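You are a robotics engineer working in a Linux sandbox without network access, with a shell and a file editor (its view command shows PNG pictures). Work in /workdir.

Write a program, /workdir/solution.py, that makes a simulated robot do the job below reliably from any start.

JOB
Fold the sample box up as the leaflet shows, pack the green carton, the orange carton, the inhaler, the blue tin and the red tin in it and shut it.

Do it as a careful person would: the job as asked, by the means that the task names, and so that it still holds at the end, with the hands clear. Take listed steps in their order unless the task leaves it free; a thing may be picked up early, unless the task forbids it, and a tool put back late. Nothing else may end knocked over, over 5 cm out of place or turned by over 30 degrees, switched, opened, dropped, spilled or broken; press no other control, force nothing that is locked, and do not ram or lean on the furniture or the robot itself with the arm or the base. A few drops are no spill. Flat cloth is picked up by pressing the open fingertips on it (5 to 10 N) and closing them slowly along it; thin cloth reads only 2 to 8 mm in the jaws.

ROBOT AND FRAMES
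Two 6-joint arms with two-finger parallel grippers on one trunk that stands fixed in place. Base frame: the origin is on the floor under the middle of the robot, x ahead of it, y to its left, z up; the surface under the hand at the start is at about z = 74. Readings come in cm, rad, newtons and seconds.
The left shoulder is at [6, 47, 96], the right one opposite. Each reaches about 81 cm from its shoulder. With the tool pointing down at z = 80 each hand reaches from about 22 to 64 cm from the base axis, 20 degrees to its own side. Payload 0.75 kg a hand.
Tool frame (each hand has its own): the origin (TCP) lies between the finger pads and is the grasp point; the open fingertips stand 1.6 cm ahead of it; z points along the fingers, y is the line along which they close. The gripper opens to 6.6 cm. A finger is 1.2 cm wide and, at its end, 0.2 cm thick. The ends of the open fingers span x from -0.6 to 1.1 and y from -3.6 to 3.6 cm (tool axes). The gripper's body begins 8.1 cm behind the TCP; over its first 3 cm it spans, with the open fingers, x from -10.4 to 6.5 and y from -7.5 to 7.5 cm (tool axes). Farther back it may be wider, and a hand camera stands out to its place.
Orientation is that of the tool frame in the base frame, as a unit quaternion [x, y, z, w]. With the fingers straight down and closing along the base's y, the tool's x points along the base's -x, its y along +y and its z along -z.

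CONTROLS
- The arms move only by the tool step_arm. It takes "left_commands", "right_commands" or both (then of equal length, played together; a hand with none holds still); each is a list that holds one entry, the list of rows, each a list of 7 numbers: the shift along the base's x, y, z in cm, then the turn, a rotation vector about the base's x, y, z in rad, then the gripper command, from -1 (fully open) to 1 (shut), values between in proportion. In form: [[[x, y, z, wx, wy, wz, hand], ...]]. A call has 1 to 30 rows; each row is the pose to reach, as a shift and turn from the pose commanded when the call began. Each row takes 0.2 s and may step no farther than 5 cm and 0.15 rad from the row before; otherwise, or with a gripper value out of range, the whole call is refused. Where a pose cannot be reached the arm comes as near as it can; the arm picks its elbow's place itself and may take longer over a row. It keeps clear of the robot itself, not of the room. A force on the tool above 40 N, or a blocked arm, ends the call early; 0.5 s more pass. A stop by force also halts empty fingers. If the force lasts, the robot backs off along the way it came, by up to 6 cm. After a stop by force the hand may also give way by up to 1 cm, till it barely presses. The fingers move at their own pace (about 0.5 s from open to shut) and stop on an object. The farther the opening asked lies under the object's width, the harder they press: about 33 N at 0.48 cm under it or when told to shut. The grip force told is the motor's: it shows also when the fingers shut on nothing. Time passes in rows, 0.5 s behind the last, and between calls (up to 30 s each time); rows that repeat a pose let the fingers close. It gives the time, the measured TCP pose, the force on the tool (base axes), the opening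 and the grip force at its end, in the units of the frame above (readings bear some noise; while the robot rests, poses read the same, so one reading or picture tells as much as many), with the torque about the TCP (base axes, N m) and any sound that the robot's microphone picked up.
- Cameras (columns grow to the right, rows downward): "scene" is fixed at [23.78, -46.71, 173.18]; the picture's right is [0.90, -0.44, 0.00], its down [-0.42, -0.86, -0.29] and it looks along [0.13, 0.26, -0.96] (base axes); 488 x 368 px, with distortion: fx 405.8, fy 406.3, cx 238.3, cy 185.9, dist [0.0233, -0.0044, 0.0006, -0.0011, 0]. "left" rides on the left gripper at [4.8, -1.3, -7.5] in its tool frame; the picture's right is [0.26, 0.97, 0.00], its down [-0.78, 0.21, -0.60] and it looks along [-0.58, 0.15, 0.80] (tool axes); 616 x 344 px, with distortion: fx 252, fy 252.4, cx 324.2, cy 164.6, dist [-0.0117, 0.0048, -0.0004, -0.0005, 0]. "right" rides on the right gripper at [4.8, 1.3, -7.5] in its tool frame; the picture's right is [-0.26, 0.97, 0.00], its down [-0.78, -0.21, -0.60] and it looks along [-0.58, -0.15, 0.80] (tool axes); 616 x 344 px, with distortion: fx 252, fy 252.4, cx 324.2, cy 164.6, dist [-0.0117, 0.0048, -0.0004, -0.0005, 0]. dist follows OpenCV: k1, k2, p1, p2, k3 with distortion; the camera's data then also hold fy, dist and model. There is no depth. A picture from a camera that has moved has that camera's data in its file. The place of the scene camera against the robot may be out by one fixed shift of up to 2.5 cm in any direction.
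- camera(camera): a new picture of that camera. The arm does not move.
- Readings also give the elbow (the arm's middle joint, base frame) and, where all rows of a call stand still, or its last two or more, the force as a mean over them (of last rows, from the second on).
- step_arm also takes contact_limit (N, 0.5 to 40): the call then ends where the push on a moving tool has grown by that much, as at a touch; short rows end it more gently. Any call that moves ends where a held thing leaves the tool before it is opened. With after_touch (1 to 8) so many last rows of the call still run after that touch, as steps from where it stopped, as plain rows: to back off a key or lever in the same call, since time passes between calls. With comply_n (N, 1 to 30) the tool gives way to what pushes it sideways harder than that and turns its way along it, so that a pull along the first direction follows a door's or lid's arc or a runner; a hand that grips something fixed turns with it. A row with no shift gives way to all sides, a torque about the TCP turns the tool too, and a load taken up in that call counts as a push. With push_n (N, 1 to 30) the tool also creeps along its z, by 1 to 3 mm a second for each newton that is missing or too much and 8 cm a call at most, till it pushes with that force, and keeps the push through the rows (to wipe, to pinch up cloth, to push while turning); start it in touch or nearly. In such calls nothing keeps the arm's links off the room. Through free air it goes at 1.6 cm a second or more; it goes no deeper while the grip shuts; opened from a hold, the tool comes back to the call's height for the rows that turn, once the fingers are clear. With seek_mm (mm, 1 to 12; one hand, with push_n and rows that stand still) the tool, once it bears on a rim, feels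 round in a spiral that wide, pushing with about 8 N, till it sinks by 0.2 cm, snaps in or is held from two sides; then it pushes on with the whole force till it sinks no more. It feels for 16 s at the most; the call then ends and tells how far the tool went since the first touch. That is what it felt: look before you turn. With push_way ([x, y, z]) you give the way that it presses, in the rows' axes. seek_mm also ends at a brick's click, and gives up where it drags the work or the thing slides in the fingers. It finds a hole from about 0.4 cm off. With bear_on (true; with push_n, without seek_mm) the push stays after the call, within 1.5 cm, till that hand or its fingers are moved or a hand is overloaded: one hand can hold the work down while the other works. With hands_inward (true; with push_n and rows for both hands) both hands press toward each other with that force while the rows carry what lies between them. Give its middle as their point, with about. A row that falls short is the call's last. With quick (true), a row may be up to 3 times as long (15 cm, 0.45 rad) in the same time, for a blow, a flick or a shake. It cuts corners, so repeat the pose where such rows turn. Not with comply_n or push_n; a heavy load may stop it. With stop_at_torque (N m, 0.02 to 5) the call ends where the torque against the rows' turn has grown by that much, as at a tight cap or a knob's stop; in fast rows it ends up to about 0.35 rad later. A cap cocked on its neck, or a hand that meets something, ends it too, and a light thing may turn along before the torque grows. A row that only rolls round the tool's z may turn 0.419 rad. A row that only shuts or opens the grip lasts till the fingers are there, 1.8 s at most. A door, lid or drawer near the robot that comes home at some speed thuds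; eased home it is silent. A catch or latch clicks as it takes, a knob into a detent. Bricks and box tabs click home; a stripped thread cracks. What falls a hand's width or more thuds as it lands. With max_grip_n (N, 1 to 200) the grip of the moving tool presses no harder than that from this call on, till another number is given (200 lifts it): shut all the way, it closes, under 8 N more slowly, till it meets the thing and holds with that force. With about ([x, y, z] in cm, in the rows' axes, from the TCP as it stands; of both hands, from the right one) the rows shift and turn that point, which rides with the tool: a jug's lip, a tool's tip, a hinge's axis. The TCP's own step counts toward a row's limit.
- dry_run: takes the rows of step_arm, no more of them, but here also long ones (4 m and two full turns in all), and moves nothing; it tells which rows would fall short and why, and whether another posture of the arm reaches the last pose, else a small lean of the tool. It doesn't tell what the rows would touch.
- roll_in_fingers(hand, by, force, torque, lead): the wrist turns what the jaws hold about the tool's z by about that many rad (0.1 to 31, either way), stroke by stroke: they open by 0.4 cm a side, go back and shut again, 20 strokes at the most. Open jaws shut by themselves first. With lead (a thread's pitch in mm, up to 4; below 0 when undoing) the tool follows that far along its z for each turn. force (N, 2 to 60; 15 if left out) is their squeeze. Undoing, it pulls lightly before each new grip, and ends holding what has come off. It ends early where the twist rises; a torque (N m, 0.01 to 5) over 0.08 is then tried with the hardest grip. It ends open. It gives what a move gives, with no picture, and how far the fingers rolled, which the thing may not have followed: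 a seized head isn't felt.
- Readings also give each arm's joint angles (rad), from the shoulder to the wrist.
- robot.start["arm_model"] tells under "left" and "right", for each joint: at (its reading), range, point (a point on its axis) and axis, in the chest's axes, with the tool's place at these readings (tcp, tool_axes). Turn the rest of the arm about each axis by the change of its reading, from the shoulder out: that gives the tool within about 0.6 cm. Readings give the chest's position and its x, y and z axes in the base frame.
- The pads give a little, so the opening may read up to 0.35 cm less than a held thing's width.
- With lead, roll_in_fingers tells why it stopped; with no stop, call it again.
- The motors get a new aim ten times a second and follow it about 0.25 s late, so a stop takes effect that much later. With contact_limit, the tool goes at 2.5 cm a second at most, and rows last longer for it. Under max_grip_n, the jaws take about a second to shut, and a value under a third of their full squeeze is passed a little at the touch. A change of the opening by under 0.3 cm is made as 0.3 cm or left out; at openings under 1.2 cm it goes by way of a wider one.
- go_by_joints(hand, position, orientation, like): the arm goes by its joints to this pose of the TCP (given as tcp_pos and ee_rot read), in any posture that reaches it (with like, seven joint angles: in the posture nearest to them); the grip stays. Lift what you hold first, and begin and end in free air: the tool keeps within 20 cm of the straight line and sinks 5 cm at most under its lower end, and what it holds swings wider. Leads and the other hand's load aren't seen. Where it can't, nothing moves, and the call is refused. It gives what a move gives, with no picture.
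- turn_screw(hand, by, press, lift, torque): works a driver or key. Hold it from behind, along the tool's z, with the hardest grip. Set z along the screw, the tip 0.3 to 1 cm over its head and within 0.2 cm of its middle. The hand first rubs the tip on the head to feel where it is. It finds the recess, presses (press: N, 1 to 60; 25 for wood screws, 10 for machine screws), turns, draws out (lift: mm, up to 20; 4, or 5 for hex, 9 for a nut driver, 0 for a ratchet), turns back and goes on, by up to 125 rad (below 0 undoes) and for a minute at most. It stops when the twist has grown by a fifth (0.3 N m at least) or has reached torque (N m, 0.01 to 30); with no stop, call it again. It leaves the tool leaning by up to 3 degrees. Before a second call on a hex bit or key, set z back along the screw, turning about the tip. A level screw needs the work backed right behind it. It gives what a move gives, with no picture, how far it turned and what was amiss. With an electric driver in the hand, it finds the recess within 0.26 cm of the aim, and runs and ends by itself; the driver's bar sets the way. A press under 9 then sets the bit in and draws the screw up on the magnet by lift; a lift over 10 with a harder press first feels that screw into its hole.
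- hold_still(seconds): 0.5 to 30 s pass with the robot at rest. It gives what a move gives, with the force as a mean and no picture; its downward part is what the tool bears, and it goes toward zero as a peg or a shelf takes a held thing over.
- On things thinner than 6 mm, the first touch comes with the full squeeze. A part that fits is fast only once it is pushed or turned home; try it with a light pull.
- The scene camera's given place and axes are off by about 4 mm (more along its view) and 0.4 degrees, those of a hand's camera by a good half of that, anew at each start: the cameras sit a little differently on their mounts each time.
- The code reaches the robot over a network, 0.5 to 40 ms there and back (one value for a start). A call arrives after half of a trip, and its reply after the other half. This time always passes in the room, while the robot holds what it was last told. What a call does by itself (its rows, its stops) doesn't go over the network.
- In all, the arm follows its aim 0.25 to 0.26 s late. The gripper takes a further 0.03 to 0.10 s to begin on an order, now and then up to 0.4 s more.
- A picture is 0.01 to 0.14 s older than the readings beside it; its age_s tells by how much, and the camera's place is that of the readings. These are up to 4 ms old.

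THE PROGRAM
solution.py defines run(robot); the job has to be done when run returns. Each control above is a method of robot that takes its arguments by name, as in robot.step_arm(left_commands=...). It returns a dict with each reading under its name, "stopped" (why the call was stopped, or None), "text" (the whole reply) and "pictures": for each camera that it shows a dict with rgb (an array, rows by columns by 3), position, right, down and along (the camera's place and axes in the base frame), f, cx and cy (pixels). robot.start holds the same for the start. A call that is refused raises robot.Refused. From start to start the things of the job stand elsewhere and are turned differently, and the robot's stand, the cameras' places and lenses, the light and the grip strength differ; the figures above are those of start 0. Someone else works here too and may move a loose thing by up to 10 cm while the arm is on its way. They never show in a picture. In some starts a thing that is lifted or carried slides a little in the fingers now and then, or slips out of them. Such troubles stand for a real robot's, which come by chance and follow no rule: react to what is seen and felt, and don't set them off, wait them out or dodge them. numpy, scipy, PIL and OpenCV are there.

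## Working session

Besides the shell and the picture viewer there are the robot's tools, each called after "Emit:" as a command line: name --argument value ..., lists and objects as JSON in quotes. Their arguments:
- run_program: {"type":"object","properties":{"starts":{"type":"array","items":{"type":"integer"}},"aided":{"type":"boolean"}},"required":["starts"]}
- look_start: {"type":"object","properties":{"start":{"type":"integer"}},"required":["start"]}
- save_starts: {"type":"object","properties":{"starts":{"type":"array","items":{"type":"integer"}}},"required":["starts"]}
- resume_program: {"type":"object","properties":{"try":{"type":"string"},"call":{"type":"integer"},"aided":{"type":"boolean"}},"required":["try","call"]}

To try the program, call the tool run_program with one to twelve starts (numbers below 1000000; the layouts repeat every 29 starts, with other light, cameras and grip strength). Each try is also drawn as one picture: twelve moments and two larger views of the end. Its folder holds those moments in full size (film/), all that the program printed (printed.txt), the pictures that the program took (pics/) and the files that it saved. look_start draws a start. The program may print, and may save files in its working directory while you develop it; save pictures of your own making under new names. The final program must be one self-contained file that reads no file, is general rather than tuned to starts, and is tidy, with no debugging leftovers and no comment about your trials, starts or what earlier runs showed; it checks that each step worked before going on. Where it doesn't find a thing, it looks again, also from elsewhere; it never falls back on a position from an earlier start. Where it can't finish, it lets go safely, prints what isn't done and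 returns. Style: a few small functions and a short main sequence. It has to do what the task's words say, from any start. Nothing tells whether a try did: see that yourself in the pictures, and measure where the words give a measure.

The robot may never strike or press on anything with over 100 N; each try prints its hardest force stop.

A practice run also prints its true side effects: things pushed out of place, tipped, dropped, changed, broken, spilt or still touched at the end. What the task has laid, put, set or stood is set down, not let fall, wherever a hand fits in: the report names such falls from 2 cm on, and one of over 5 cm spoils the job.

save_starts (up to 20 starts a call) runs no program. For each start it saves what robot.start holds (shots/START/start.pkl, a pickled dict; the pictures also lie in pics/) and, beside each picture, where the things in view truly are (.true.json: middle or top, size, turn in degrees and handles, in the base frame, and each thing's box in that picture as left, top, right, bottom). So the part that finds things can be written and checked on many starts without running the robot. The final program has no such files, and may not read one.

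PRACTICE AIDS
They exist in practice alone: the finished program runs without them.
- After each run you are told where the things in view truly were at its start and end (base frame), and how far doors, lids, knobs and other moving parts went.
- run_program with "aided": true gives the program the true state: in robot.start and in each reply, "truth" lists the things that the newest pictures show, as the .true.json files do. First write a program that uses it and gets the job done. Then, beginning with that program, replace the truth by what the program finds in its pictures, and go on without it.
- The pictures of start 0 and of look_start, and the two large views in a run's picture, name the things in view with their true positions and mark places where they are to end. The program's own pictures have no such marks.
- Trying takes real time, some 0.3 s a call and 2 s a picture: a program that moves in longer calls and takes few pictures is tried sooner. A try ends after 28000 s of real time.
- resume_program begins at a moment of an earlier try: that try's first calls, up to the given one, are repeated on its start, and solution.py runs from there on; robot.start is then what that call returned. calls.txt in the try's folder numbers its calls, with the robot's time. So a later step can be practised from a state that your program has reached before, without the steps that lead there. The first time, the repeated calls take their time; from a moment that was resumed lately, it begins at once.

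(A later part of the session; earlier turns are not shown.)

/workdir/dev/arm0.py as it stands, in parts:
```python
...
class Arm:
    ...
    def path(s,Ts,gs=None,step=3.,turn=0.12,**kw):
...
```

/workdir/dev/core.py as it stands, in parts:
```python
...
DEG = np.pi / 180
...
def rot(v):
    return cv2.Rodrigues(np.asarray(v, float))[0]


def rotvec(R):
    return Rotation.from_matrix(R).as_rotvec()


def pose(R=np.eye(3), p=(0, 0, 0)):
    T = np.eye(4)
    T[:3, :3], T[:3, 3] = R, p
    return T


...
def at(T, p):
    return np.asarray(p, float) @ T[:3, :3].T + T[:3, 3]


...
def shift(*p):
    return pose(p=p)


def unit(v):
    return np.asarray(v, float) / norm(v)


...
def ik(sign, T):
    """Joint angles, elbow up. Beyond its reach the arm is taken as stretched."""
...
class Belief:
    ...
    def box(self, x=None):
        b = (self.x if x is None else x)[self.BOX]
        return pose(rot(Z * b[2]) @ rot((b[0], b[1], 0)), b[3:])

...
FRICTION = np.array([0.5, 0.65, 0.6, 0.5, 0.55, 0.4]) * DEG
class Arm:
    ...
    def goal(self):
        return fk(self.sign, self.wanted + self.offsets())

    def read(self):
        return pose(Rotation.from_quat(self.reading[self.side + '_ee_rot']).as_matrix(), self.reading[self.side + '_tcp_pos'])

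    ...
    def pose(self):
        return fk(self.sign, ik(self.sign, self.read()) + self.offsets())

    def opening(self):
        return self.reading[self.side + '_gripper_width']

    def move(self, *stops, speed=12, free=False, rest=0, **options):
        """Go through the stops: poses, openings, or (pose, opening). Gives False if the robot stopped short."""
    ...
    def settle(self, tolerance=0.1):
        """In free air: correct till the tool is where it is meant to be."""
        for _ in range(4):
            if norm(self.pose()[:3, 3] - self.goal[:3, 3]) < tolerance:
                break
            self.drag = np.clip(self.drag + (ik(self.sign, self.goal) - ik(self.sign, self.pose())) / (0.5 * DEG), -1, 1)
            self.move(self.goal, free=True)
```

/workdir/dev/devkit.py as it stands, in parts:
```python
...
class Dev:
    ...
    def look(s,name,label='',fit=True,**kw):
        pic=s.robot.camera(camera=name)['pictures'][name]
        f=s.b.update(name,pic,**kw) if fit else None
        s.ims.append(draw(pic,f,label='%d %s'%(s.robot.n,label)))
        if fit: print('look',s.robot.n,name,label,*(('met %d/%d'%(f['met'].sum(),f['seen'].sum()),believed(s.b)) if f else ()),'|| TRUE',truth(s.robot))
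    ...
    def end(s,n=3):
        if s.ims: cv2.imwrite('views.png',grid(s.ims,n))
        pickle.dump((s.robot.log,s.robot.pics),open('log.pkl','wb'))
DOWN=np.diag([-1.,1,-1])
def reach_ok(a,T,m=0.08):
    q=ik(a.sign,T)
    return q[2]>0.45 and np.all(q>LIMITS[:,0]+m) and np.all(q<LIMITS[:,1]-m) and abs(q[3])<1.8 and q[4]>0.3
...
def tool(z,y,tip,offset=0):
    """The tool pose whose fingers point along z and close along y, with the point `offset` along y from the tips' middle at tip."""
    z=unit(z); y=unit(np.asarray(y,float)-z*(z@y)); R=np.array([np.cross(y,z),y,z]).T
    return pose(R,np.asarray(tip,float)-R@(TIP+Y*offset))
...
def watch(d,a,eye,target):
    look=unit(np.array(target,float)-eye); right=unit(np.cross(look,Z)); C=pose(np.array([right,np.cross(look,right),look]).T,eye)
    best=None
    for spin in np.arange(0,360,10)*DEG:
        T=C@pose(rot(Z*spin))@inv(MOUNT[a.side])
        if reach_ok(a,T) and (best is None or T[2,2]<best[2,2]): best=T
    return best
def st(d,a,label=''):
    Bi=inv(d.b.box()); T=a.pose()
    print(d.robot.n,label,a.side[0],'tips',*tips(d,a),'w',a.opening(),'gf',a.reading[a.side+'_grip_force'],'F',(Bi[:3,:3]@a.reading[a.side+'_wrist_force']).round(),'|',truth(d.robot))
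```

Emit:
resume_program --try "010_start10" --call 32 --aided true

```text
start 10: the program ran to its end; ended at 91 s after 26 calls; force stops 0; side effects: none; picture: runs/015_start10/film.png
truly, at the start (base frame, cm): sample box middle [36.2, -8.1, 74.1], turned -165.0 degrees; green carton middle [54.3, 15.2, 75.8], turned -129.0 degrees; sample box inside top [36.3, -8.2, 74.3], turned -165.0 degrees; orange carton middle [49.2, 19.4, 75.8], turned -129.0 degrees; inhaler middle [43.7, 23.4, 75.8], turned -129.0 degrees; blue tin middle [41.1, 30.9, 75.8], turned -129.0 degrees; red tin middle [36.4, 25.2, 75.8], turned -129.0 degrees; sample box right front ear middle [22.5, -1.6, 74.1], turned to -0.0 degrees (shut 90.0, open 0.0); sample box front wall middle [33.8, 1.3, 74.1], turned to -0.0 degrees (shut 90.0, open 0.0); sample box wall top middle [33.1, 4.0, 74.1], turned to -0.0 degrees (shut 90.0, open 0.0); sample box right side middle [25.0, -11.0, 74.1], turned to 0.0 degrees (shut 90.0, open 0.0); sample box inner wall middle [32.4, 6.6, 74.1], turned to 0.0 degrees (shut 90.0, open 0.0); sample box left front ear middle [45.0, 4.3, 74.1], turned to -0.0 degrees (shut 90.0, open 0.0); sample board middle [46.0, 22.1, 74.4], turned -129.0 degrees; sample box right back ear middle [27.4, -20.3, 74.1], turned to 0.0 degrees (shut 90.0, open 0.0); sample box back wall middle [38.7, -17.4, 74.1], turned to -0.0 degrees (shut 90.0, open 0.0)
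truly, at the end (base frame, cm): sample box middle [36.7, -7.7, 74.1], turned -164.0 degrees; green carton middle [54.3, 15.2, 75.8], turned -129.0 degrees; sample box inside top [36.7, -7.9, 74.3], turned -164.0 degrees; orange carton middle [49.2, 19.4, 75.8], turned -129.0 degrees; inhaler middle [43.7, 23.4, 75.8], turned -129.0 degrees; blue tin middle [41.1, 30.9, 75.8], turned -129.0 degrees; red tin middle [36.4, 25.2, 75.8], turned -129.0 degrees; sample box left side middle [47.8, -4.5, 74.2], turned to 0.1 degrees (shut 90.0, open 0.0); sample board middle [46.0, 22.1, 74.4], turned -129.0 degrees; sample box left front ear middle [45.1, 4.8, 74.2], turned to 0.1 degrees (shut 90.0, open 0.0); sample box left back ear middle [50.5, -13.7, 74.2], turned to 0.3 degrees (shut 90.0, open 0.0); sample box inner wall middle [32.4, 6.8, 74.2], turned to -0.0 degrees (shut 90.0, open 0.0); sample box wall top middle [33.2, 4.2, 74.2], turned to -0.0 degrees (shut 90.0, open 0.0); sample box front wall middle [34.0, 1.5, 74.2], turned to 0.0 degrees (shut 90.0, open 0.0); sample box back wall middle [39.3, -17.0, 74.1], turned to 0.0 degrees (shut 90.0, open 0.0); sample box left lid wing middle [52.1, -23.1, 74.2], turned to 0.0 degrees (shut 90.0, open 0.0)
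truly, parts that move: sample box right front ear turns from 90 (shut) to 0 (open) degrees: -0 at the start, -0 to -0 on the way, -0 at the end; sample box front wall turns from 90 (shut) to 0 (open) degrees: -0 at the start, -0 to 0.2 on the way, 0 at the end; sample box wall top turns from 90 (shut) to 0 (open) degrees: -0 at the start, -0 to -0 on the way, -0 at the end; sample box right side turns from 90 (shut) to 0 (open) degrees: 0 at the start, 0 to 0 on the way, 0 at the end; sample box inner wall turns from 90 (shut) to 0 (open) degrees: 0 at the start, 0 to 0 on the way, -0 at the end; sample box left front ear turns from 90 (shut) to 0 (open) degrees: -0 at the start, -0 to 0.1 on the way, 0.1 at the end; sample box right back ear turns from 90 (shut) to 0 (open) degrees: 0 at the start, 0 to 0 on the way, 0 at the end; sample box back wall turns from 90 (shut) to 0 (open) degrees: -0 at the start, -0 to 0.1 on the way, 0 at the end
39  r tips [14.14  0.18  1.23] [7.57 0.15 1.68] w 6.59 gf 0.0 F [7. 4. 2.] | box [36.2, -8.1, 74.1] 15 tilt 0 | 
40 down r tips [14.37  0.23  0.1 ] [7.93 0.27 0.39] w 6.45 gf 0.0 F [ 3.  3. 18.] | box [36.2, -8.1, 74.1] 15 tilt 0 | 
42 shut r tips [14.3   0.35  0.15] [8.11 0.35 0.41] w 6.19 gf 6.2 F [-11.  -7.  16.] | box [36.4, -8.0, 74.1] 15 tilt 0 | 
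43 -3 r tips [14.3   0.36  0.21] [8.12 0.35 0.4 ] w 6.19 gf 6.5 F [-2. -1. 12.] | box [36.4, -8.0, 74.1] 15 tilt 0 | FS=0.8
44 -2 r tips [14.39  0.44  0.31] [8.61 0.44 0.39] w 5.78 gf 6.3 F [11.  8. 10.] | box [36.5, -7.9, 74.1] 15 tilt 0 | FS=1.8
45 -1 r tips [14.4   0.46  0.38] [8.62 0.45 0.39] w 5.78 gf 5.3 F [10.  7. 11.] | box [36.5, -7.9, 74.1] 15 tilt 0 | FS=2.7
46 0 r tips [14.53  0.54  0.49] [8.76 0.5  0.38] w 5.77 gf 5.6 F [10.  7. 10.] | box [36.6, -7.8, 74.1] 15 tilt 0 | FS=4.0
48 1 r tips [14.52  0.55  0.64] [8.78 0.51 0.41] w 5.75 gf 9.5 F [10.  7. 10.] | box [36.6, -7.8, 74.1] 15 tilt 0 | FS=5.5
49 2 r tips [14.57  0.61  0.69] [8.83 0.57 0.4 ] w 5.75 gf 9.6 F [11.  7. 10.] | box [36.7, -7.8, 74.1] 15 tilt 0 | FS=6.0
50 3 r tips [14.56  0.61  0.78] [8.84 0.56 0.39] w 5.74 gf 9.5 F [10.  8.  9.] | box [36.7, -7.8, 74.1] 15 tilt 0 | FS=7.3
51 5 r tips [14.43  0.69  0.96] [9.2  0.64 0.41] w 5.26 gf 0.0 F [10.  7.  4.] | box [36.9, -7.7, 74.1] 16 tilt 0 | 
53 8 r tips [13.8   0.89  1.06] [9.94 0.85 0.44] w 3.91 gf 0.6 F [3. 2. 3.] | box [37.5, -7.3, 74.1] 15 tilt 0 | 
54 12 r tips [13.16  1.05  0.97] [10.76  1.02  0.42] w 2.46 gf 0.6 F [9. 6. 5.] | box [37.9, -7.0, 74.1] 15 tilt 0 | 
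55 open r tips [15.48  0.91  1.97] [9.12 0.82 0.46] w 6.54 gf 0.2 F [-0. -1.  3.] | box [36.9, -7.6, 74.1] 16 tilt 0 | FBE=0.3
56  r tips [15.12  1.02  6.3 ] [8.69 0.92 5.01] w 6.55 gf 0.0 F [-0. -1. -6.] | box [36.7, -7.7, 74.1] 16 tilt 0 | FBE=0.3
58  r tips [15.12  1.02  6.3 ] [8.69 0.92 5.01] w 6.55 gf 0.0 F [-0. -1. -6.] | box [36.7, -7.7, 74.1] 16 tilt 0 | FBE=0.3
```

```bash
cd /workdir; cat >> dev/devkit.py <<'E'
def lean(a,p,deg):
    """Finger direction leaning from the arm's shoulder toward p."""
    h=unit(np.r_[np.asarray(p)[:2]-(6,-47*a.sign),0])
    return h*np.sin(deg*DEG)-Z*np.cos(deg*DEG), np.cross(Z,h)
E
cat > solution.py <<'E'
import sys; sys.path.insert(0,'/workdir/dev')
from devkit import *
def run(robot):
    d=Dev(robot,'010_start10/cal.pkl'); R,L=d.R,d.L; B=d.b.box()
    p=at(B,(-2,0,0.3)); z,y=lean(L,p,40); H=tool(z,y,p); print(reach_ok(L,H),ik(-1,H))
    L.move((shift(0,0,8)@H,0),free=True); L.move(shift(0,0,1.5)@H,free=True); L.settle()
    L.move(shift(0,0,-1.7)@H,speed=4); st(d,L)
    def S(phi,u,z):
        y=np.array([np.cos(phi*DEG),0,-np.sin(phi*DEG)])
        return B@tool((y[2],0,-y[0]),-y,(u,0,z),-3.3)
    R.move(S(10,15.5,8),free=True); R.move(S(10,15.5,1.5),free=True); R.settle(); st(d,R)
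    R.move(S(10,15.2,-0.2),speed=4); st(d,R,'down')
    R.move(S(10,13.0,-0.1),speed=4); st(d,R,'in'); d.look('right',fit=False); d.look('left',fit=False)
    for th in (3,6,10,15,20,30,40,50,60,70,80,90,100):
        r=4.87-1.0
        R.move(S(10,9.15+r*np.cos(th*DEG)+0.1*np.sin(th*DEG),0.05+r*np.sin(th*DEG)),speed=4); st(d,R,str(th))
        if th in (20,50,90): d.look('left',fit=False)
    R.move(S(10,13,6),S(10,13,9)); st(d,R); d.look('left',fit=False)
    d.robot.hold_still(seconds=10); st(d,R)
    d.end()
E
```

```text
(no output)
```

Emit:
resume_program --try "010_start10" --call 32 --aided true

```text
start 10: the program ran to its end; ended at 89 s after 35 calls; force stops 0; side effects: ws box is still touched; picture: runs/016_start10/film.png
truly, at the start (base frame, cm): sample box middle [36.2, -8.1, 74.1], turned -165.0 degrees; green carton middle [54.3, 15.2, 75.8], turned -129.0 degrees; sample box inside top [36.3, -8.2, 74.3], turned -165.0 degrees; orange carton middle [49.2, 19.4, 75.8], turned -129.0 degrees; inhaler middle [43.7, 23.4, 75.8], turned -129.0 degrees; blue tin middle [41.1, 30.9, 75.8], turned -129.0 degrees; red tin middle [36.4, 25.2, 75.8], turned -129.0 degrees; sample box right front ear middle [22.5, -1.6, 74.1], turned to -0.0 degrees (shut 90.0, open 0.0); sample box front wall middle [33.8, 1.3, 74.1], turned to -0.0 degrees (shut 90.0, open 0.0); sample box wall top middle [33.1, 4.0, 74.1], turned to -0.0 degrees (shut 90.0, open 0.0); sample box right side middle [25.0, -11.0, 74.1], turned to 0.0 degrees (shut 90.0, open 0.0); sample box inner wall middle [32.4, 6.6, 74.1], turned to 0.0 degrees (shut 90.0, open 0.0); sample box left front ear middle [45.0, 4.3, 74.1], turned to -0.0 degrees (shut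 90.0, open 0.0); sample board middle [46.0, 22.1, 74.4], turned -129.0 degrees; sample box right back ear middle [27.4, -20.3, 74.1], turned to 0.0 degrees (shut 90.0, open 0.0); sample box back wall middle [38.7, -17.4, 74.1], turned to -0.0 degrees (shut 90.0, open 0.0)
truly, at the end (base frame, cm): sample box middle [36.3, -9.5, 74.1], turned -165.0 degrees; green carton middle [54.3, 15.2, 75.8], turned -129.0 degrees; sample box inside top [36.4, -9.6, 74.3], turned -165.0 degrees; orange carton middle [49.2, 19.4, 75.8], turned -129.0 degrees; inhaler middle [43.7, 23.4, 75.8], turned -129.0 degrees; blue tin middle [41.1, 30.9, 75.8], turned -129.0 degrees; red tin middle [36.4, 25.2, 75.8], turned -129.0 degrees; sample box front wall middle [33.9, -0.1, 74.2], turned to 0.0 degrees (shut 90.0, open 0.0); sample box right side middle [25.1, -12.4, 74.2], turned to 0.1 degrees (shut 90.0, open 0.0); sample box back wall middle [38.8, -18.8, 74.1], turned to 0.0 degrees (shut 90.0, open 0.0); sample box wall top middle [33.2, 2.6, 74.2], turned to -0.0 degrees (shut 90.0, open 0.0); sample box left side middle [47.6, -6.5, 74.2], turned to 0.0 degrees (shut 90.0, open 0.0); sample box right front ear middle [22.7, -2.9, 74.2], turned to -0.0 degrees (shut 90.0, open 0.0); sample box right back ear middle [27.5, -21.6, 74.2], turned to 0.0 degrees (shut 90.0, open 0.0); sample box inner wall middle [32.5, 5.2, 74.2], turned to -0.0 degrees (shut 90.0, open 0.0); sample box left front ear middle [45.1, 2.9, 74.2], turned to 0.3 degrees (shut 90.0, open 0.0)
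truly, parts that move: sample box right front ear turns from 90 (shut) to 0 (open) degrees: -0 at the start, -0 to -0 on the way, -0 at the end; sample box front wall turns from 90 (shut) to 0 (open) degrees: -0 at the start, -0 to -0 on the way, 0 at the end; sample box wall top turns from 90 (shut) to 0 (open) degrees: -0 at the start, -0 to -0 on the way, -0 at the end; sample box right side turns from 90 (shut) to 0 (open) degrees: 0 at the start, 0 to 0.1 on the way, 0.1 at the end; sample box inner wall turns from 90 (shut) to 0 (open) degrees: 0 at the start, 0 to 0 on the way, -0 at the end; sample box left front ear turns from 90 (shut) to 0 (open) degrees: -0 at the start, -0 to 0.3 on the way, 0.3 at the end; sample box right back ear turns from 90 (shut) to 0 (open) degrees: 0 at the start, 0 to 0 on the way, 0 at the end; sample box back wall turns from 90 (shut) to 0 (open) degrees: -0 at the start, -0 to -0 on the way, 0 at the end
 0.0 gf 25.8 F [-3. 11. 16.] | box [36.6, -8.9, 74.1] 15 tilt 0 | 
44  r tips [ 9.26 -3.45  0.99] [ 2.78 -3.31  2.19] w 6.59 gf 0.1 F [14.  8. -4.] | box [36.7, -9.1, 74.1] 15 tilt 0 | FFE=0.3 FBE=0.3
45 down r tips [12.77 -1.42  1.  ] [ 6.27 -1.37  2.11] w 6.59 gf 0.0 F [-17. -10.   2.] | box [36.7, -9.1, 74.1] 15 tilt 0 | FFE=0.3 FBE=0.3
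46 in r tips [12.13 -0.13  1.2 ] [ 5.64 -0.03  2.34] w 6.59 gf 0.2 F [-13.  -8.   1.] | box [36.7, -9.1, 74.1] 15 tilt 0 | FFE=0.3 FBE=0.3
49 3 r tips [11.81 -0.25  0.87] [ 5.33 -0.14  2.08] w 6.59 gf 0.1 F [ 8.  5. -5.] | box [36.7, -9.1, 74.1] 15 tilt 0 | FFE=0.3 FBE=0.3
50 6 r tips [11.83 -0.25  1.68] [ 5.35 -0.14  2.91] w 6.59 gf 0.1 F [-6. -4. -3.] | box [36.7, -9.1, 74.1] 15 tilt 0 | FFE=0.3 FBE=0.3
51 10 r tips [11.79 -0.25  1.87] [ 5.32 -0.15  3.12] w 6.59 gf 0.1 F [-4. -3. -3.] | box [36.7, -9.1, 74.1] 15 tilt 0 | FFE=0.3 FBE=0.3
52 15 r tips [11.78 -0.25  1.96] [ 5.31 -0.15  3.2 ] w 6.59 gf 0.1 F [13.  7. -5.] | box [36.7, -9.1, 74.1] 15 tilt 0 | FFE=0.3 FBE=0.3
53 20 r tips [11.68 -0.32  2.07] [ 5.21 -0.22  3.36] w 6.59 gf 0.1 F [ 6.  4. -6.] | box [36.7, -9.1, 74.1] 15 tilt 0 | FFE=0.3 FBE=0.3
55 30 r tips [11.68 -0.24  2.88] [ 5.22 -0.14  4.13] w 6.59 gf 0.1 F [14.  8. -5.] | box [36.7, -9.1, 74.1] 15 tilt 0 | FFE=0.3 FBE=0.3
56 40 r tips [11.33 -0.3   3.  ] [ 4.86 -0.2   4.27] w 6.59 gf 0.1 F [21. 12. -3.] | box [36.7, -9.1, 74.1] 15 tilt 0 | FFE=0.3 FBE=0.3
57 50 r tips [10.83 -0.22  3.5 ] [ 4.36 -0.14  4.77] w 6.59 gf 0.1 F [20. 13. -3.] | box [36.7, -9.1, 74.1] 15 tilt 0 | FFE=0.3 FBE=0.3
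59 60 r tips [10.31 -0.33  3.87] [ 3.84 -0.25  5.13] w 6.59 gf 0.1 F [20. 13. -3.] | box [36.7, -9.1, 74.1] 15 tilt 0 | FFE=0.3 FBE=0.3
60 70 r tips [ 9.65 -0.24  4.25] [ 3.18 -0.15  5.51] w 6.59 gf 0.1 F [19. 12. -3.] | box [36.7, -9.1, 74.1] 15 tilt 0 | FFE=0.3 FBE=0.3
61 80 r tips [ 9.22 -0.47  4.29] [ 2.75 -0.34  5.55] w 6.59 gf 0.1 F [21. 13. -5.] | box [36.7, -9.2, 74.1] 15 tilt 0 | FFE=0.3 FBE=0.3
62 90 r tips [ 8.75 -0.82  4.38] [ 2.29 -0.6   5.62] w 6.59 gf 0.0 F [22. 12. -4.] | box [36.6, -9.2, 74.1] 15 tilt 0 | FFE=0.3 FBE=0.3
64 100 r tips [ 8.36 -1.08  4.47] [ 1.89 -0.79  5.68] w 6.59 gf 0.1 F [22. 12. -5.] | box [36.4, -9.4, 74.1] 15 tilt 0 | FFE=0.3 FBE=0.3
65  r tips [12.02 -1.42  9.9 ] [ 5.55 -1.24 11.1 ] w 6.59 gf 0.1 F [ 4.  2. -3.] | box [36.3, -9.4, 74.1] 15 tilt 0 | FFE=0.3
67  r tips [12.02 -1.42  9.9 ] [ 5.55 -1.24 11.1 ] w 6.59 gf 0.1 F [ 4.  2. -3.] | box [36.3, -9.5, 74.1] 15 tilt 0 | FFE=0.3
```

```bash
cd /workdir; cat > solution.py <<'E'
import sys; sys.path.insert(0,'/workdir/dev')
from devkit import *
def run(robot):
    d=Dev(robot,'010_start10/cal.pkl'); R,L=d.R,d.L; B=d.b.box()
    L.move(watch(d,L,at(B,(12,30,7)),at(B,(12,0,2))),free=True)
    def S(phi,w,z=0.3,u=7.75):
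        y=np.array([np.cos(phi*DEG),0,np.sin(phi*DEG)])
        return B@tool((y[2],0,-y[0]),-y,(u,0,z),w/2)
    R.move(S(-4,6.6,8),free=True); R.move(S(-4,6.6,1.5),free=True); R.settle(); st(d,R)
    R.move(S(-4,6.6,-2),speed=4); st(d,R,'down'); d.look('left',fit=False)
    R.move(0,max_grip_n=14,rest=6); st(d,R,'shut')
    for phi in (-2,0,2,4,6,8,10,13,16,20,25,30,35,40):
        R.move(S(phi,6.0,-2.3,7.9),speed=4); st(d,R,str(phi))
        if phi in (6,16,30): d.look('left',fit=False)
        if R.opening()<3: break
    R.move(6.6,rest=2); st(d,R,'open')
    R.move(shift(0,0,6)@R.goal); st(d,R); d.look('left',fit=False)
    d.robot.hold_still(seconds=10); st(d,R)
    d.end()
E
```

```text
(no output)
```

Emit:
resume_program --try "010_start10" --call 32 --aided true

```text
start 10: the program ran to its end; ended at 87 s after 18 calls; force stops 0; side effects: none; picture: runs/017_start10/film.png
truly, at the start (base frame, cm): sample box middle [36.2, -8.1, 74.1], turned -165.0 degrees; green carton middle [54.3, 15.2, 75.8], turned -129.0 degrees; sample box inside top [36.3, -8.2, 74.3], turned -165.0 degrees; orange carton middle [49.2, 19.4, 75.8], turned -129.0 degrees; inhaler middle [43.7, 23.4, 75.8], turned -129.0 degrees; blue tin middle [41.1, 30.9, 75.8], turned -129.0 degrees; red tin middle [36.4, 25.2, 75.8], turned -129.0 degrees; sample box right front ear middle [22.5, -1.6, 74.1], turned to -0.0 degrees (shut 90.0, open 0.0); sample box front wall middle [33.8, 1.3, 74.1], turned to -0.0 degrees (shut 90.0, open 0.0); sample box wall top middle [33.1, 4.0, 74.1], turned to -0.0 degrees (shut 90.0, open 0.0); sample box right side middle [25.0, -11.0, 74.1], turned to 0.0 degrees (shut 90.0, open 0.0); sample box inner wall middle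 [32.4, 6.6, 74.1], turned to 0.0 degrees (shut 90.0, open 0.0); sample box left front ear middle [45.0, 4.3, 74.1], turned to -0.0 degrees (shut 90.0, open 0.0); sample board middle [46.0, 22.1, 74.4], turned -129.0 degrees; sample box right back ear middle [27.4, -20.3, 74.1], turned to 0.0 degrees (shut 90.0, open 0.0); sample box back wall middle [38.7, -17.4, 74.1], turned to -0.0 degrees (shut 90.0, open 0.0)
truly, at the end (base frame, cm): sample box middle [35.9, -8.2, 74.2], turned -163.0 degrees; green carton middle [54.3, 15.2, 75.8], turned -129.0 degrees; sample box inside top [35.9, -8.4, 74.3], turned -163.0 degrees; orange carton middle [49.2, 19.4, 75.8], turned -129.0 degrees; inhaler middle [43.7, 23.4, 75.8], turned -129.0 degrees; blue tin middle [41.1, 30.9, 75.8], turned -129.0 degrees; red tin middle [36.4, 25.2, 75.8], turned -129.0 degrees; sample box left side middle [47.0, -4.9, 74.2], turned to 0.1 degrees (shut 90.0, open 0.0); sample board middle [46.0, 22.1, 74.4], turned -129.0 degrees; sample box left front ear middle [44.2, 4.5, 74.2], turned to 0.1 degrees (shut 90.0, open 0.0); sample box left back ear middle [49.8, -14.0, 74.2], turned to 0.3 degrees (shut 90.0, open 0.0); sample box inner wall middle [31.5, 6.3, 74.2], turned to -0.0 degrees (shut 90.0, open 0.0); sample box wall top middle [32.3, 3.7, 74.2], turned to -0.0 degrees (shut 90.0, open 0.0); sample box front wall middle [33.1, 1.0, 74.2], turned to 0.0 degrees (shut 90.0, open 0.0); sample box back wall middle [38.7, -17.4, 74.2], turned to -0.0 degrees (shut 90.0, open 0.0); sample box left lid wing middle [51.5, -23.4, 74.2], turned to 0.1 degrees (shut 90.0, open 0.0)
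truly, parts that move: sample box right front ear turns from 90 (shut) to 0 (open) degrees: -0 at the start, -0 to -0 on the way, -0 at the end; sample box front wall turns from 90 (shut) to 0 (open) degrees: -0 at the start, -0 to 0.4 on the way, 0 at the end; sample box wall top turns from 90 (shut) to 0 (open) degrees: -0 at the start, -0 to -0 on the way, -0 at the end; sample box right side turns from 90 (shut) to 0 (open) degrees: 0 at the start, 0 to 0 on the way, 0 at the end; sample box inner wall turns from 90 (shut) to 0 (open) degrees: 0 at the start, 0 to 0 on the way, -0 at the end; sample box left front ear turns from 90 (shut) to 0 (open) degrees: -0 at the start, -0 to 0.1 on the way, 0.1 at the end; sample box right back ear turns from 90 (shut) to 0 (open) degrees: 0 at the start, 0 to 0 on the way, 0 at the end; sample box back wall turns from 90 (shut) to 0 (open) degrees: -0 at the start, -0 to 0.1 on the way, -0 at the end
39  r tips [13.88  0.05  0.96] [7.32 0.04 1.49] w 6.59 gf 0.1 F [7. 5. 2.] | box [36.2, -8.1, 74.1] 15 tilt 0 | 
40 down r tips [14.22  0.23  0.13] [7.85 0.36 0.43] w 6.38 gf 0.1 F [ 1.  1. 19.] | box [36.2, -8.1, 74.1] 15 tilt 0 | 
42 shut r tips [14.21  0.3   0.16] [8.38 0.35 0.39] w 5.84 gf 12.4 F [ 0.  1. 17.] | box [36.3, -8.0, 74.1] 15 tilt 0 | FS=0.5
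43 -2 r tips [13.93  0.32  0.44] [9.31 0.33 0.39] w 4.62 gf 12.7 F [-5. -3. 11.] | box [36.1, -8.2, 74.1] 15 tilt 0 | front=0.4 FS=3.3 FBE=0.3
44 0 r tips [13.95  0.33  0.52] [9.34 0.33 0.38] w 4.61 gf 12.3 F [ 8.  6. 13.] | box [36.1, -8.2, 74.1] 15 tilt 0 | front=0.4 FS=4.4 FBE=0.3
45 2 r tips [13.98  0.42  0.73] [9.38 0.41 0.44] w 4.61 gf 12.1 F [ 8.  5. 13.] | box [36.2, -8.2, 74.1] 16 tilt 0 | front=0.4 FS=6.3 FBE=0.3
46 4 r tips [13.3   0.69  0.72] [10.36  0.65  0.42] w 2.95 gf 0.0 F [ 4.  4. 12.] | box [36.9, -7.7, 74.2] 16 tilt 0 | FBE=0.3
47 open r tips [15.29  0.69  1.17] [8.81 0.63 0.43] w 6.52 gf 0.1 F [7. 3. 2.] | box [36.0, -8.1, 74.1] 17 tilt 0 | FBE=0.3
48  r tips [14.81  0.4   4.74] [8.28 0.34 4.32] w 6.55 gf 0.0 F [ 1. -0. -4.] | box [35.9, -8.2, 74.2] 17 tilt 0 | FBE=0.3
50  r tips [14.81  0.4   4.74] [8.28 0.34 4.32] w 6.55 gf 0.0 F [ 1. -0. -4.] | box [35.9, -8.2, 74.2] 17 tilt 0 | FBE=0.3
```

```bash
cd /workdir/dev; cat > t8.py <<'E'
from devkit import *
import sys
for run in sys.argv[1:]:
    log,pics=pickle.load(open(f'../runs/{run}/log.pkl','rb'))
    Rb=rot(Z*15*DEG)
    for n,name,kw,r in log:
        if 'right_commands' in kw:
            T={t['name']:t for t in r['truth']}
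            F=Rb.T@r['right_wrist_force']; M=Rb.T@r['right_moment']
            print(n,r['t'],F,M,r['right_gripper_width'],r['right_grip_force'],T.get('sample box left side',{}).get('now'))
    print()
E
python t8.py 015_start10 017_start10 014_start10
```

```text
34 56.0 [-4.9  -2.83  0.8 ] [-0.19  0.17 -0.03] 6.59 0.1 0.0
35 56.9 [3.83 1.56 1.9 ] [-0.08  0.27 -0.02] 6.59 0.1 0.0
36 57.6 [3.16 1.74 3.2 ] [-0.04  0.23 -0.02] 6.59 0.1 0.0
37 58.4 [5.36 4.15 2.2 ] [-0.17  0.15  0.02] 6.59 0.0 0.0
38 59.1 [-14.61  -7.78   1.3 ] [ 0.06 -0.25  0.01] 6.59 0.1 0.0
39 59.8 [6.91 4.15 2.2 ] [-0.18  0.19 -0.02] 6.59 0.0 0.0
40 61.2 [ 3.41  3.44 18.4 ] [-0.33 -0.01 -0.13] 6.45 0.0 0.0
42 67.9 [-10.67  -6.98  15.7 ] [-0.02  0.39  0.  ] 6.19 6.2 0.1
43 68.7 [-2.05 -0.69 11.8 ] [ 0.14  0.42 -0.03] 6.19 6.5 0.8
44 69.9 [11.21  7.45 10.2 ] [-0.12  0.76  0.  ] 5.78 6.3 1.8
45 70.6 [ 9.77  6.7  10.5 ] [-0.1   0.78 -0.05] 5.78 5.3 2.7
46 71.3 [ 9.89  6.77 10.1 ] [-0.08  0.75  0.03] 5.77 5.6 4.0
48 72.6 [ 9.77  7.11 10.4 ] [-0.09  0.78  0.01] 5.75 9.5 5.5
49 73.3 [10.84  6.83  9.5 ] [-0.1   0.79 -0.01] 5.75 9.6 6.0
50 74.1 [10.39  7.47  9.4 ] [-0.08  0.8  -0.01] 5.74 9.5 7.3
51 74.9 [10.43  7.25  4.  ] [-0.14  0.44 -0.01] 5.26 0.0 0.0
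53 76.0 [3.02 1.99 3.3 ] [-0.13  0.24 -0.06] 3.91 0.6 0.1
54 77.0 [9.13 6.25 5.4 ] [-0.13  0.33 -0.08] 2.46 0.6 0.1
55 78.9 [-0.03 -0.51  2.8 ] [-0.11  0.17 -0.02] 6.54 0.2 0.1
56 80.1 [-0.03 -0.51 -5.6 ] [ 0.13 -0.25  0.04] 6.55 0.0 0.1

34 56.0 [-4.9  -2.83  0.8 ] [-0.19  0.17 -0.03] 6.59 0.1 0.0
35 56.9 [3.83 1.56 2.  ] [-0.08  0.27 -0.02] 6.59 0.1 0.0
36 57.6 [3.83 2.7  2.7 ] [-0.02  0.21 -0.04] 6.59 0.1 0.0
37 58.4 [7.   3.71 1.7 ] [-0.13  0.21 -0.02] 6.59 0.1 0.0
38 59.1 [4.32 2.98 1.8 ] [ 0.06 -0.25  0.02] 6.59 0.0 0.0
39 59.8 [7.01 4.54 1.7 ] [-0.2   0.15 -0.02] 6.59 0.1 0.0
40 61.4 [ 1.01  1.07 18.7 ] [-0.33 -0.18 -0.32] 6.38 0.1 0.0
42 68.1 [ 0.35  0.53 16.5 ] [-0.31  0.75 -0.16] 5.84 12.4 0.5
43 69.9 [-4.72 -2.56 10.8 ] [ 0.08  0.2  -0.09] 4.62 12.7 3.3
44 70.8 [ 7.61  5.62 12.6 ] [-0.21  0.81 -0.04] 4.61 12.3 4.4
45 71.5 [ 7.75  4.96 13.2 ] [-0.18  0.75 -0.09] 4.61 12.1 6.3
46 72.8 [ 4.29  4.03 11.9 ] [-0.1   0.46  0.  ] 2.95 0.0 0.1
47 75.2 [6.63 3.09 1.8 ] [-0.06  0.19 -0.03] 6.52 0.1 0.1
48 76.3 [ 0.51 -0.03 -4.2 ] [ 0.06 -0.25  0.01] 6.55 0.0 0.1

34 55.8 [-10.61  -6.37   0.6 ] [ 0.18 -0.18 -0.02] 6.59 0.1 0.0
35 56.7 [2.45 2.97 2.4 ] [-0.07  0.27 -0.01] 6.59 0.0 0.0
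36 57.6 [-5.78 -3.01  2.6 ] [ 0.01 -0.   -0.01] 6.59 0.1 0.0
37 58.3 [-4.88 -3.14  2.3 ] [-0.2   0.14  0.05] 6.59 0.0 0.0
38 59.1 [-3.66 -1.3   0.8 ] [ 0.15 -0.14  0.02] 6.59 0.1 0.0
39 59.8 [-0.62 -0.77  2.2 ] [-0.05 -0.01  0.01] 6.59 0.0 0.0
40 61.0 [ 6.61  4.96 11.6 ] [-0.2  -0.16 -0.11] 6.51 0.0 0.0
42 67.7 [8.73 4.39 9.3 ] [-0.14  0.62 -0.05] 6.05 2.8 0.1
43 68.5 [3.31 2.32 4.8 ] [ 0.08  0.29 -0.06] 6.05 3.1 0.9
44 69.7 [-3.74 -2.    3.5 ] [ 0.2  -0.01  0.03] 5.73 3.6 1.4
45 70.9 [12.76  7.45  4.8 ] [-0.13  0.4   0.07] 4.63 0.0 1.3
46 71.9 [13.37  8.94  2.1 ] [-0.08  0.31  0.  ] 3.44 0.0 1.3
48 73.0 [11.8   8.12  0.2 ] [-0.04  0.16  0.03] 1.61 0.0 1.3
49 73.9 [12.74  7.77 -2.1 ] [-0.08  0.16 -0.01] 0.0 22.7 1.3
50 74.9 [12.11  7.73 -1.2 ] [-0.13  0.13 -0.09] 0.0 23.2 1.3
52 76.1 [ 8.44  7.16 -1.8 ] [-0.22  0.12 -0.15] 0.0 22.6 1.3
53 77.2 [ 6.35  3.99 -0.7 ] [-0.08 -0.04 -0.13] 0.0 23.6 1.2
55 79.7 [ 1.5  -1.75 14.4 ] [0.07 0.2  0.07] 6.43 0.1 1.3
56 80.8 [ 1.07  1.68 -5.4 ] [ 0.1  -0.05  0.22] 6.58 0.1 1.2
```

View /workdir/runs/015_start10/views.png

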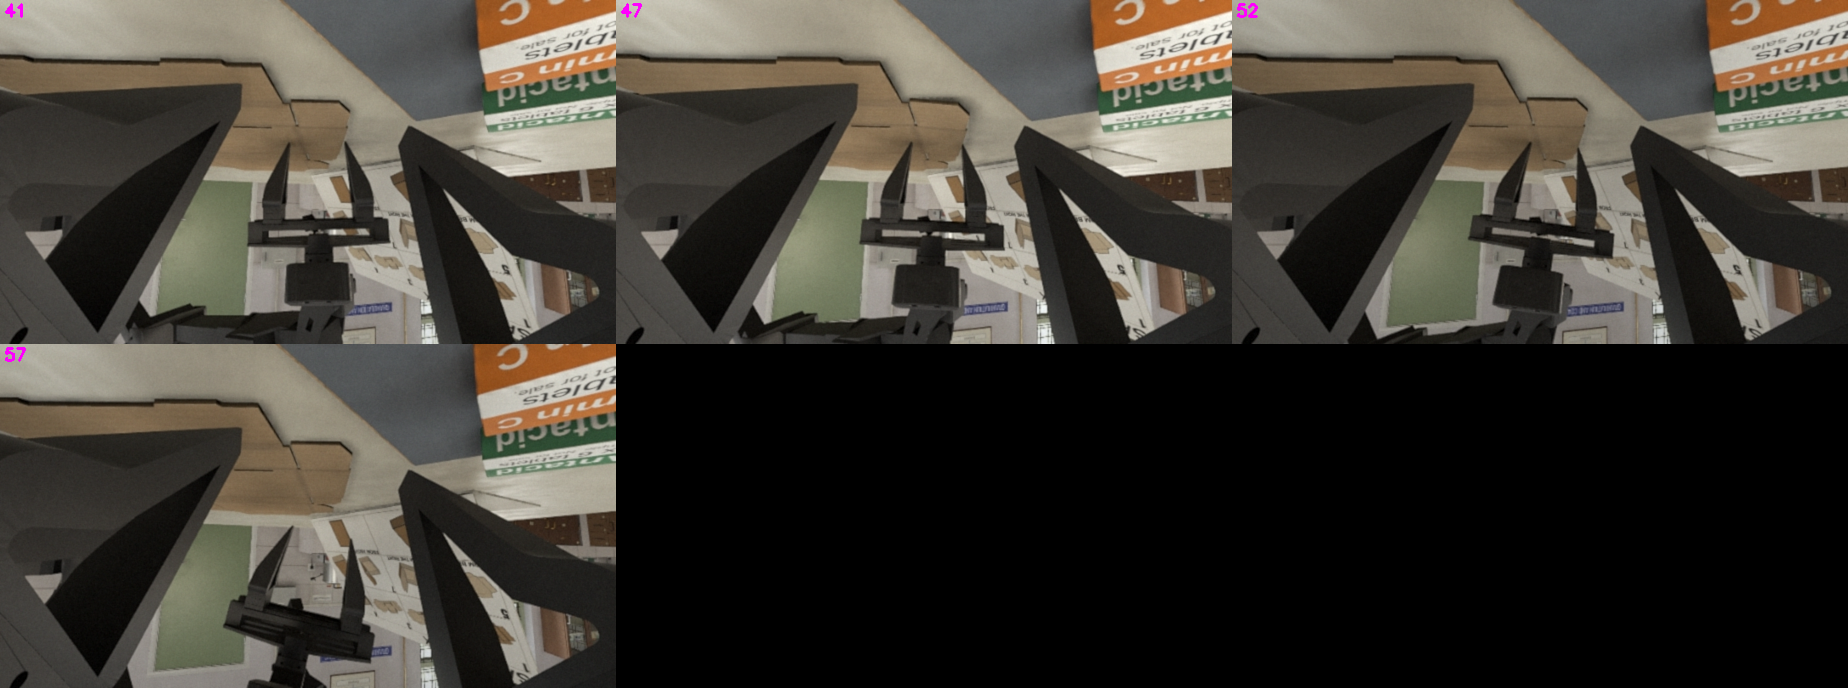

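```bash
cd /workdir; cat > solution.py <<'E'
import sys; sys.path.insert(0,'/workdir/dev')
from devkit import *
import core
def run(robot):
    d=Dev(robot); R,L=d.R,d.L; rng=np.random.default_rng(int(robot.start['right_tcp_pos'][0]*100)); D=[]
    core.FRICTION[:]=0
    L.move(pose(DOWN,(32,42,105)))
    for a in (R,L):
        for it in range(45):
            while True:
                big=it%3==0
                if big: T=pose(rot([*rng.uniform(-0.6,0.6,2),0])@rot(Z*rng.uniform(-1.7,1.7))@DOWN,(rng.uniform(27,44),a.sign*rng.uniform(-35,-2 if a is R else 10),rng.uniform(82,90)))
                else: T=pose(rot(rng.normal(0,0.04,3))@a.goal[:3,:3],a.goal[:3,3]+rng.normal(0,0.8,3))
                wr=T[:3,3]-20*T[:3,2]; w=rotvec(T[:3,:3]@a.goal[:3,:3].T)
                if 22<wr[0]<45 and T[2,3]>81 and norm(w)<2 and all(reach_ok(a,pose(rot(w*f)@a.goal[:3,:3],a.goal[:3,3]*(1-f)+T[:3,3]*f)) for f in (0.25,0.5,0.75,1)): break
            q0=ik(a.sign,a.read()); A=a.goal
            path=[ik(a.sign,pose(rot(w*f)@A[:3,:3],A[:3,3]*(1-f)+T[:3,3]*f)) for f in np.linspace(0,1,11)]
            rest=int(rng.choice([0,3])); sp=12 if big else 4
            ok=a.move(T,speed=sp,rest=rest)
            D.append((a.sign,np.array(path),q0,ik(a.sign,a.read()),rest,big,ok,a.reading[a.side+'_wrist_force'],a.reading[a.side+'_moment']))
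        a.move(pose(DOWN,(32,-42*a.sign,100)))
    pickle.dump(D,open('D.pkl','wb'))
E
```

```text
(no output)
```

Emit:
run_program --starts '[5,34]'

```text
start 5: the program ran to its end; ended at 170 s after 93 calls; force stops 0; side effects: none; picture: runs/018_start5/film.png
truly, at the start (base frame, cm): sample box middle [37.1, -15.0, 74.1], turned -174.0 degrees; green carton middle [53.1, 24.6, 75.8], turned -61.0 degrees; sample box inside top [37.1, -15.2, 74.3], turned -174.0 degrees; orange carton middle [47.3, 21.4, 75.8], turned -61.0 degrees; inhaler middle [41.5, 17.7, 75.8], turned -61.0 degrees; blue tin middle [33.6, 18.1, 75.8], turned -61.0 degrees; red tin middle [37.1, 11.6, 75.8], turned -61.0 degrees; sample box front wall middle [36.0, -5.5, 74.1], turned to -0.0 degrees (shut 90.0, open 0.0); sample box wall top middle [35.7, -2.7, 74.1], turned to -0.0 degrees (shut 90.0, open 0.0); sample box inner wall middle [35.4, 0.0, 74.1], turned to 0.0 degrees (shut 90.0, open 0.0); sample box right front ear middle [24.5, -6.6, 74.1], turned to -0.0 degrees (shut 90.0, open 0.0); sample box right side middle [25.5, -16.3, 74.1], turned to 0.0 degrees (shut 90.0, open 0.0); sample box left front ear middle [47.5, -4.1, 74.1], turned to -0.0 degrees (shut 90.0, open 0.0); sample box left side middle [48.6, -13.8, 74.1], turned to 0.0 degrees (shut 90.0, open 0.0); sample box back wall middle [38.2, -24.6, 74.1], turned to -0.0 degrees (shut 90.0, open 0.0); sample box right back ear middle [26.6, -25.8, 74.1], turned to 0.0 degrees (shut 90.0, open 0.0)
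truly, at the end (base frame, cm): sample box middle [37.1, -15.0, 74.1], turned -174.0 degrees; green carton middle [53.1, 24.6, 75.8], turned -61.0 degrees; sample box inside top [37.1, -15.2, 74.3], turned -174.0 degrees; orange carton middle [47.3, 21.4, 75.8], turned -61.0 degrees; inhaler middle [41.5, 17.7, 75.8], turned -61.0 degrees; blue tin middle [33.6, 18.1, 75.8], turned -61.0 degrees; red tin middle [37.1, 11.6, 75.8], turned -61.0 degrees; sample box right lid wing middle [28.7, -35.1, 74.1], turned to 0.0 degrees (shut 90.0, open 0.0); sample box lid flap middle [40.1, -42.3, 74.1], turned to 0.0 degrees (shut 90.0, open 0.0); sample box lid middle [39.2, -33.7, 74.1], turned to 0.0 degrees (shut 90.0, open 0.0); sample box right back ear middle [26.6, -25.8, 74.1], turned to 0.0 degrees (shut 90.0, open 0.0); sample box back wall middle [38.2, -24.6, 74.1], turned to -0.0 degrees (shut 90.0, open 0.0); sample box left lid wing middle [49.7, -32.8, 74.1], turned to 0.0 degrees (shut 90.0, open 0.0); sample board middle [43.6, 19.4, 74.4], turned -61.0 degrees; sample box left back ear middle [49.7, -23.3, 74.1], turned to 0.0 degrees (shut 90.0, open 0.0); sample box right side middle [25.5, -16.3, 74.1], turned to 0.0 degrees (shut 90.0, open 0.0)
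truly, parts that move: sample box front wall turns from 90 (shut) to 0 (open) degrees: -0 at the start, -0 to -0 on the way, -0 at the end; sample box wall top turns from 90 (shut) to 0 (open) degrees: -0 at the start, -0 to -0 on the way, -0 at the end; sample box inner wall turns from 90 (shut) to 0 (open) degrees: 0 at the start, 0 to 0 on the way, 0 at the end; sample box right front ear turns from 90 (shut) to 0 (open) degrees: -0 at the start, -0 to -0 on the way, -0 at the end; sample box right side turns from 90 (shut) to 0 (open) degrees: 0 at the start, 0 to 0 on the way, 0 at the end; sample box left front ear turns from 90 (shut) to 0 (open) degrees: -0 at the start, -0 to -0 on the way, -0 at the end; sample box left side turns from 90 (shut) to 0 (open) degrees: 0 at the start, 0 to 0 on the way, 0 at the end; sample box back wall turns from 90 (shut) to 0 (open) degrees: -0 at the start, -0 to -0 on the way, -0 at the end

start 34: the program ran to its end; ended at 179 s after 93 calls; force stops 0; side effects: none; picture: runs/018_start34/film.png
truly, at the start (base frame, cm): sample box middle [37.1, -15.0, 74.1], turned -174.0 degrees; green carton middle [53.1, 24.6, 75.8], turned -61.0 degrees; sample box inside top [37.1, -15.2, 74.3], turned -174.0 degrees; orange carton middle [47.3, 21.4, 75.8], turned -61.0 degrees; inhaler middle [41.5, 17.7, 75.8], turned -61.0 degrees; blue tin middle [33.6, 18.1, 75.8], turned -61.0 degrees; red tin middle [37.1, 11.6, 75.8], turned -61.0 degrees; sample board middle [43.6, 19.4, 74.4], turned -61.0 degrees; sample box right front ear middle [24.5, -6.6, 74.1], turned to -0.0 degrees (shut 90.0, open 0.0); sample box wall top middle [35.7, -2.7, 74.1], turned to -0.0 degrees (shut 90.0, open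 0.0); sample box front wall middle [36.0, -5.5, 74.1], turned to -0.0 degrees (shut 90.0, open 0.0); sample box inner wall middle [35.4, 0.0, 74.1], turned to 0.0 degrees (shut 90.0, open 0.0); sample box right side middle [25.5, -16.3, 74.1], turned to 0.0 degrees (shut 90.0, open 0.0); sample box left front ear middle [47.5, -4.1, 74.1], turned to -0.0 degrees (shut 90.0, open 0.0); sample box right back ear middle [26.6, -25.8, 74.1], turned to 0.0 degrees (shut 90.0, open 0.0); sample box left side middle [48.6, -13.7, 74.1], turned to 0.0 degrees (shut 90.0, open 0.0)
truly, at the end (base frame, cm): sample box middle [37.1, -15.0, 74.1], turned -174.0 degrees; green carton middle [53.1, 24.6, 75.8], turned -61.0 degrees; sample box inside top [37.1, -15.2, 74.3], turned -174.0 degrees; orange carton middle [47.3, 21.4, 75.8], turned -61.0 degrees; inhaler middle [41.5, 17.7, 75.8], turned -61.0 degrees; blue tin middle [33.6, 18.1, 75.8], turned -61.0 degrees; red tin middle [37.1, 11.6, 75.8], turned -61.0 degrees; sample box right lid wing middle [28.7, -35.1, 74.1], turned to 0.0 degrees (shut 90.0, open 0.0); sample box lid flap middle [40.1, -42.2, 74.1], turned to 0.0 degrees (shut 90.0, open 0.0); sample box lid middle [39.2, -33.6, 74.1], turned to 0.0 degrees (shut 90.0, open 0.0); sample box right back ear middle [26.6, -25.8, 74.1], turned to 0.0 degrees (shut 90.0, open 0.0); sample box back wall middle [38.2, -24.6, 74.1], turned to -0.0 degrees (shut 90.0, open 0.0); sample box left lid wing middle [49.7, -32.8, 74.1], turned to 0.0 degrees (shut 90.0, open 0.0); sample board middle [43.6, 19.4, 74.4], turned -61.0 degrees; sample box left back ear middle [49.7, -23.3, 74.1], turned to 0.0 degrees (shut 90.0, open 0.0); sample box right side middle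 [25.5, -16.3, 74.1], turned to 0.0 degrees (shut 90.0, open 0.0)
truly, parts that move: sample box right front ear turns from 90 (shut) to 0 (open) degrees: -0 at the start, -0 to -0 on the way, -0 at the end; sample box wall top turns from 90 (shut) to 0 (open) degrees: -0 at the start, -0 to -0 on the way, -0 at the end; sample box front wall turns from 90 (shut) to 0 (open) degrees: -0 at the start, -0 to -0 on the way, -0 at the end; sample box inner wall turns from 90 (shut) to 0 (open) degrees: 0 at the start, 0 to 0 on the way, 0 at the end; sample box right side turns from 90 (shut) to 0 (open) degrees: 0 at the start, 0 to 0 on the way, 0 at the end; sample box left front ear turns from 90 (shut) to 0 (open) degrees: -0 at the start, -0 to -0 on the way, -0 at the end; sample box right back ear turns from 90 (shut) to 0 (open) degrees: 0 at the start, 0 to 0 on the way, 0 at the end; sample box left side turns from 90 (shut) to 0 (open) degrees: 0 at the start, 0 to 0 on the way, 0 at the end
```

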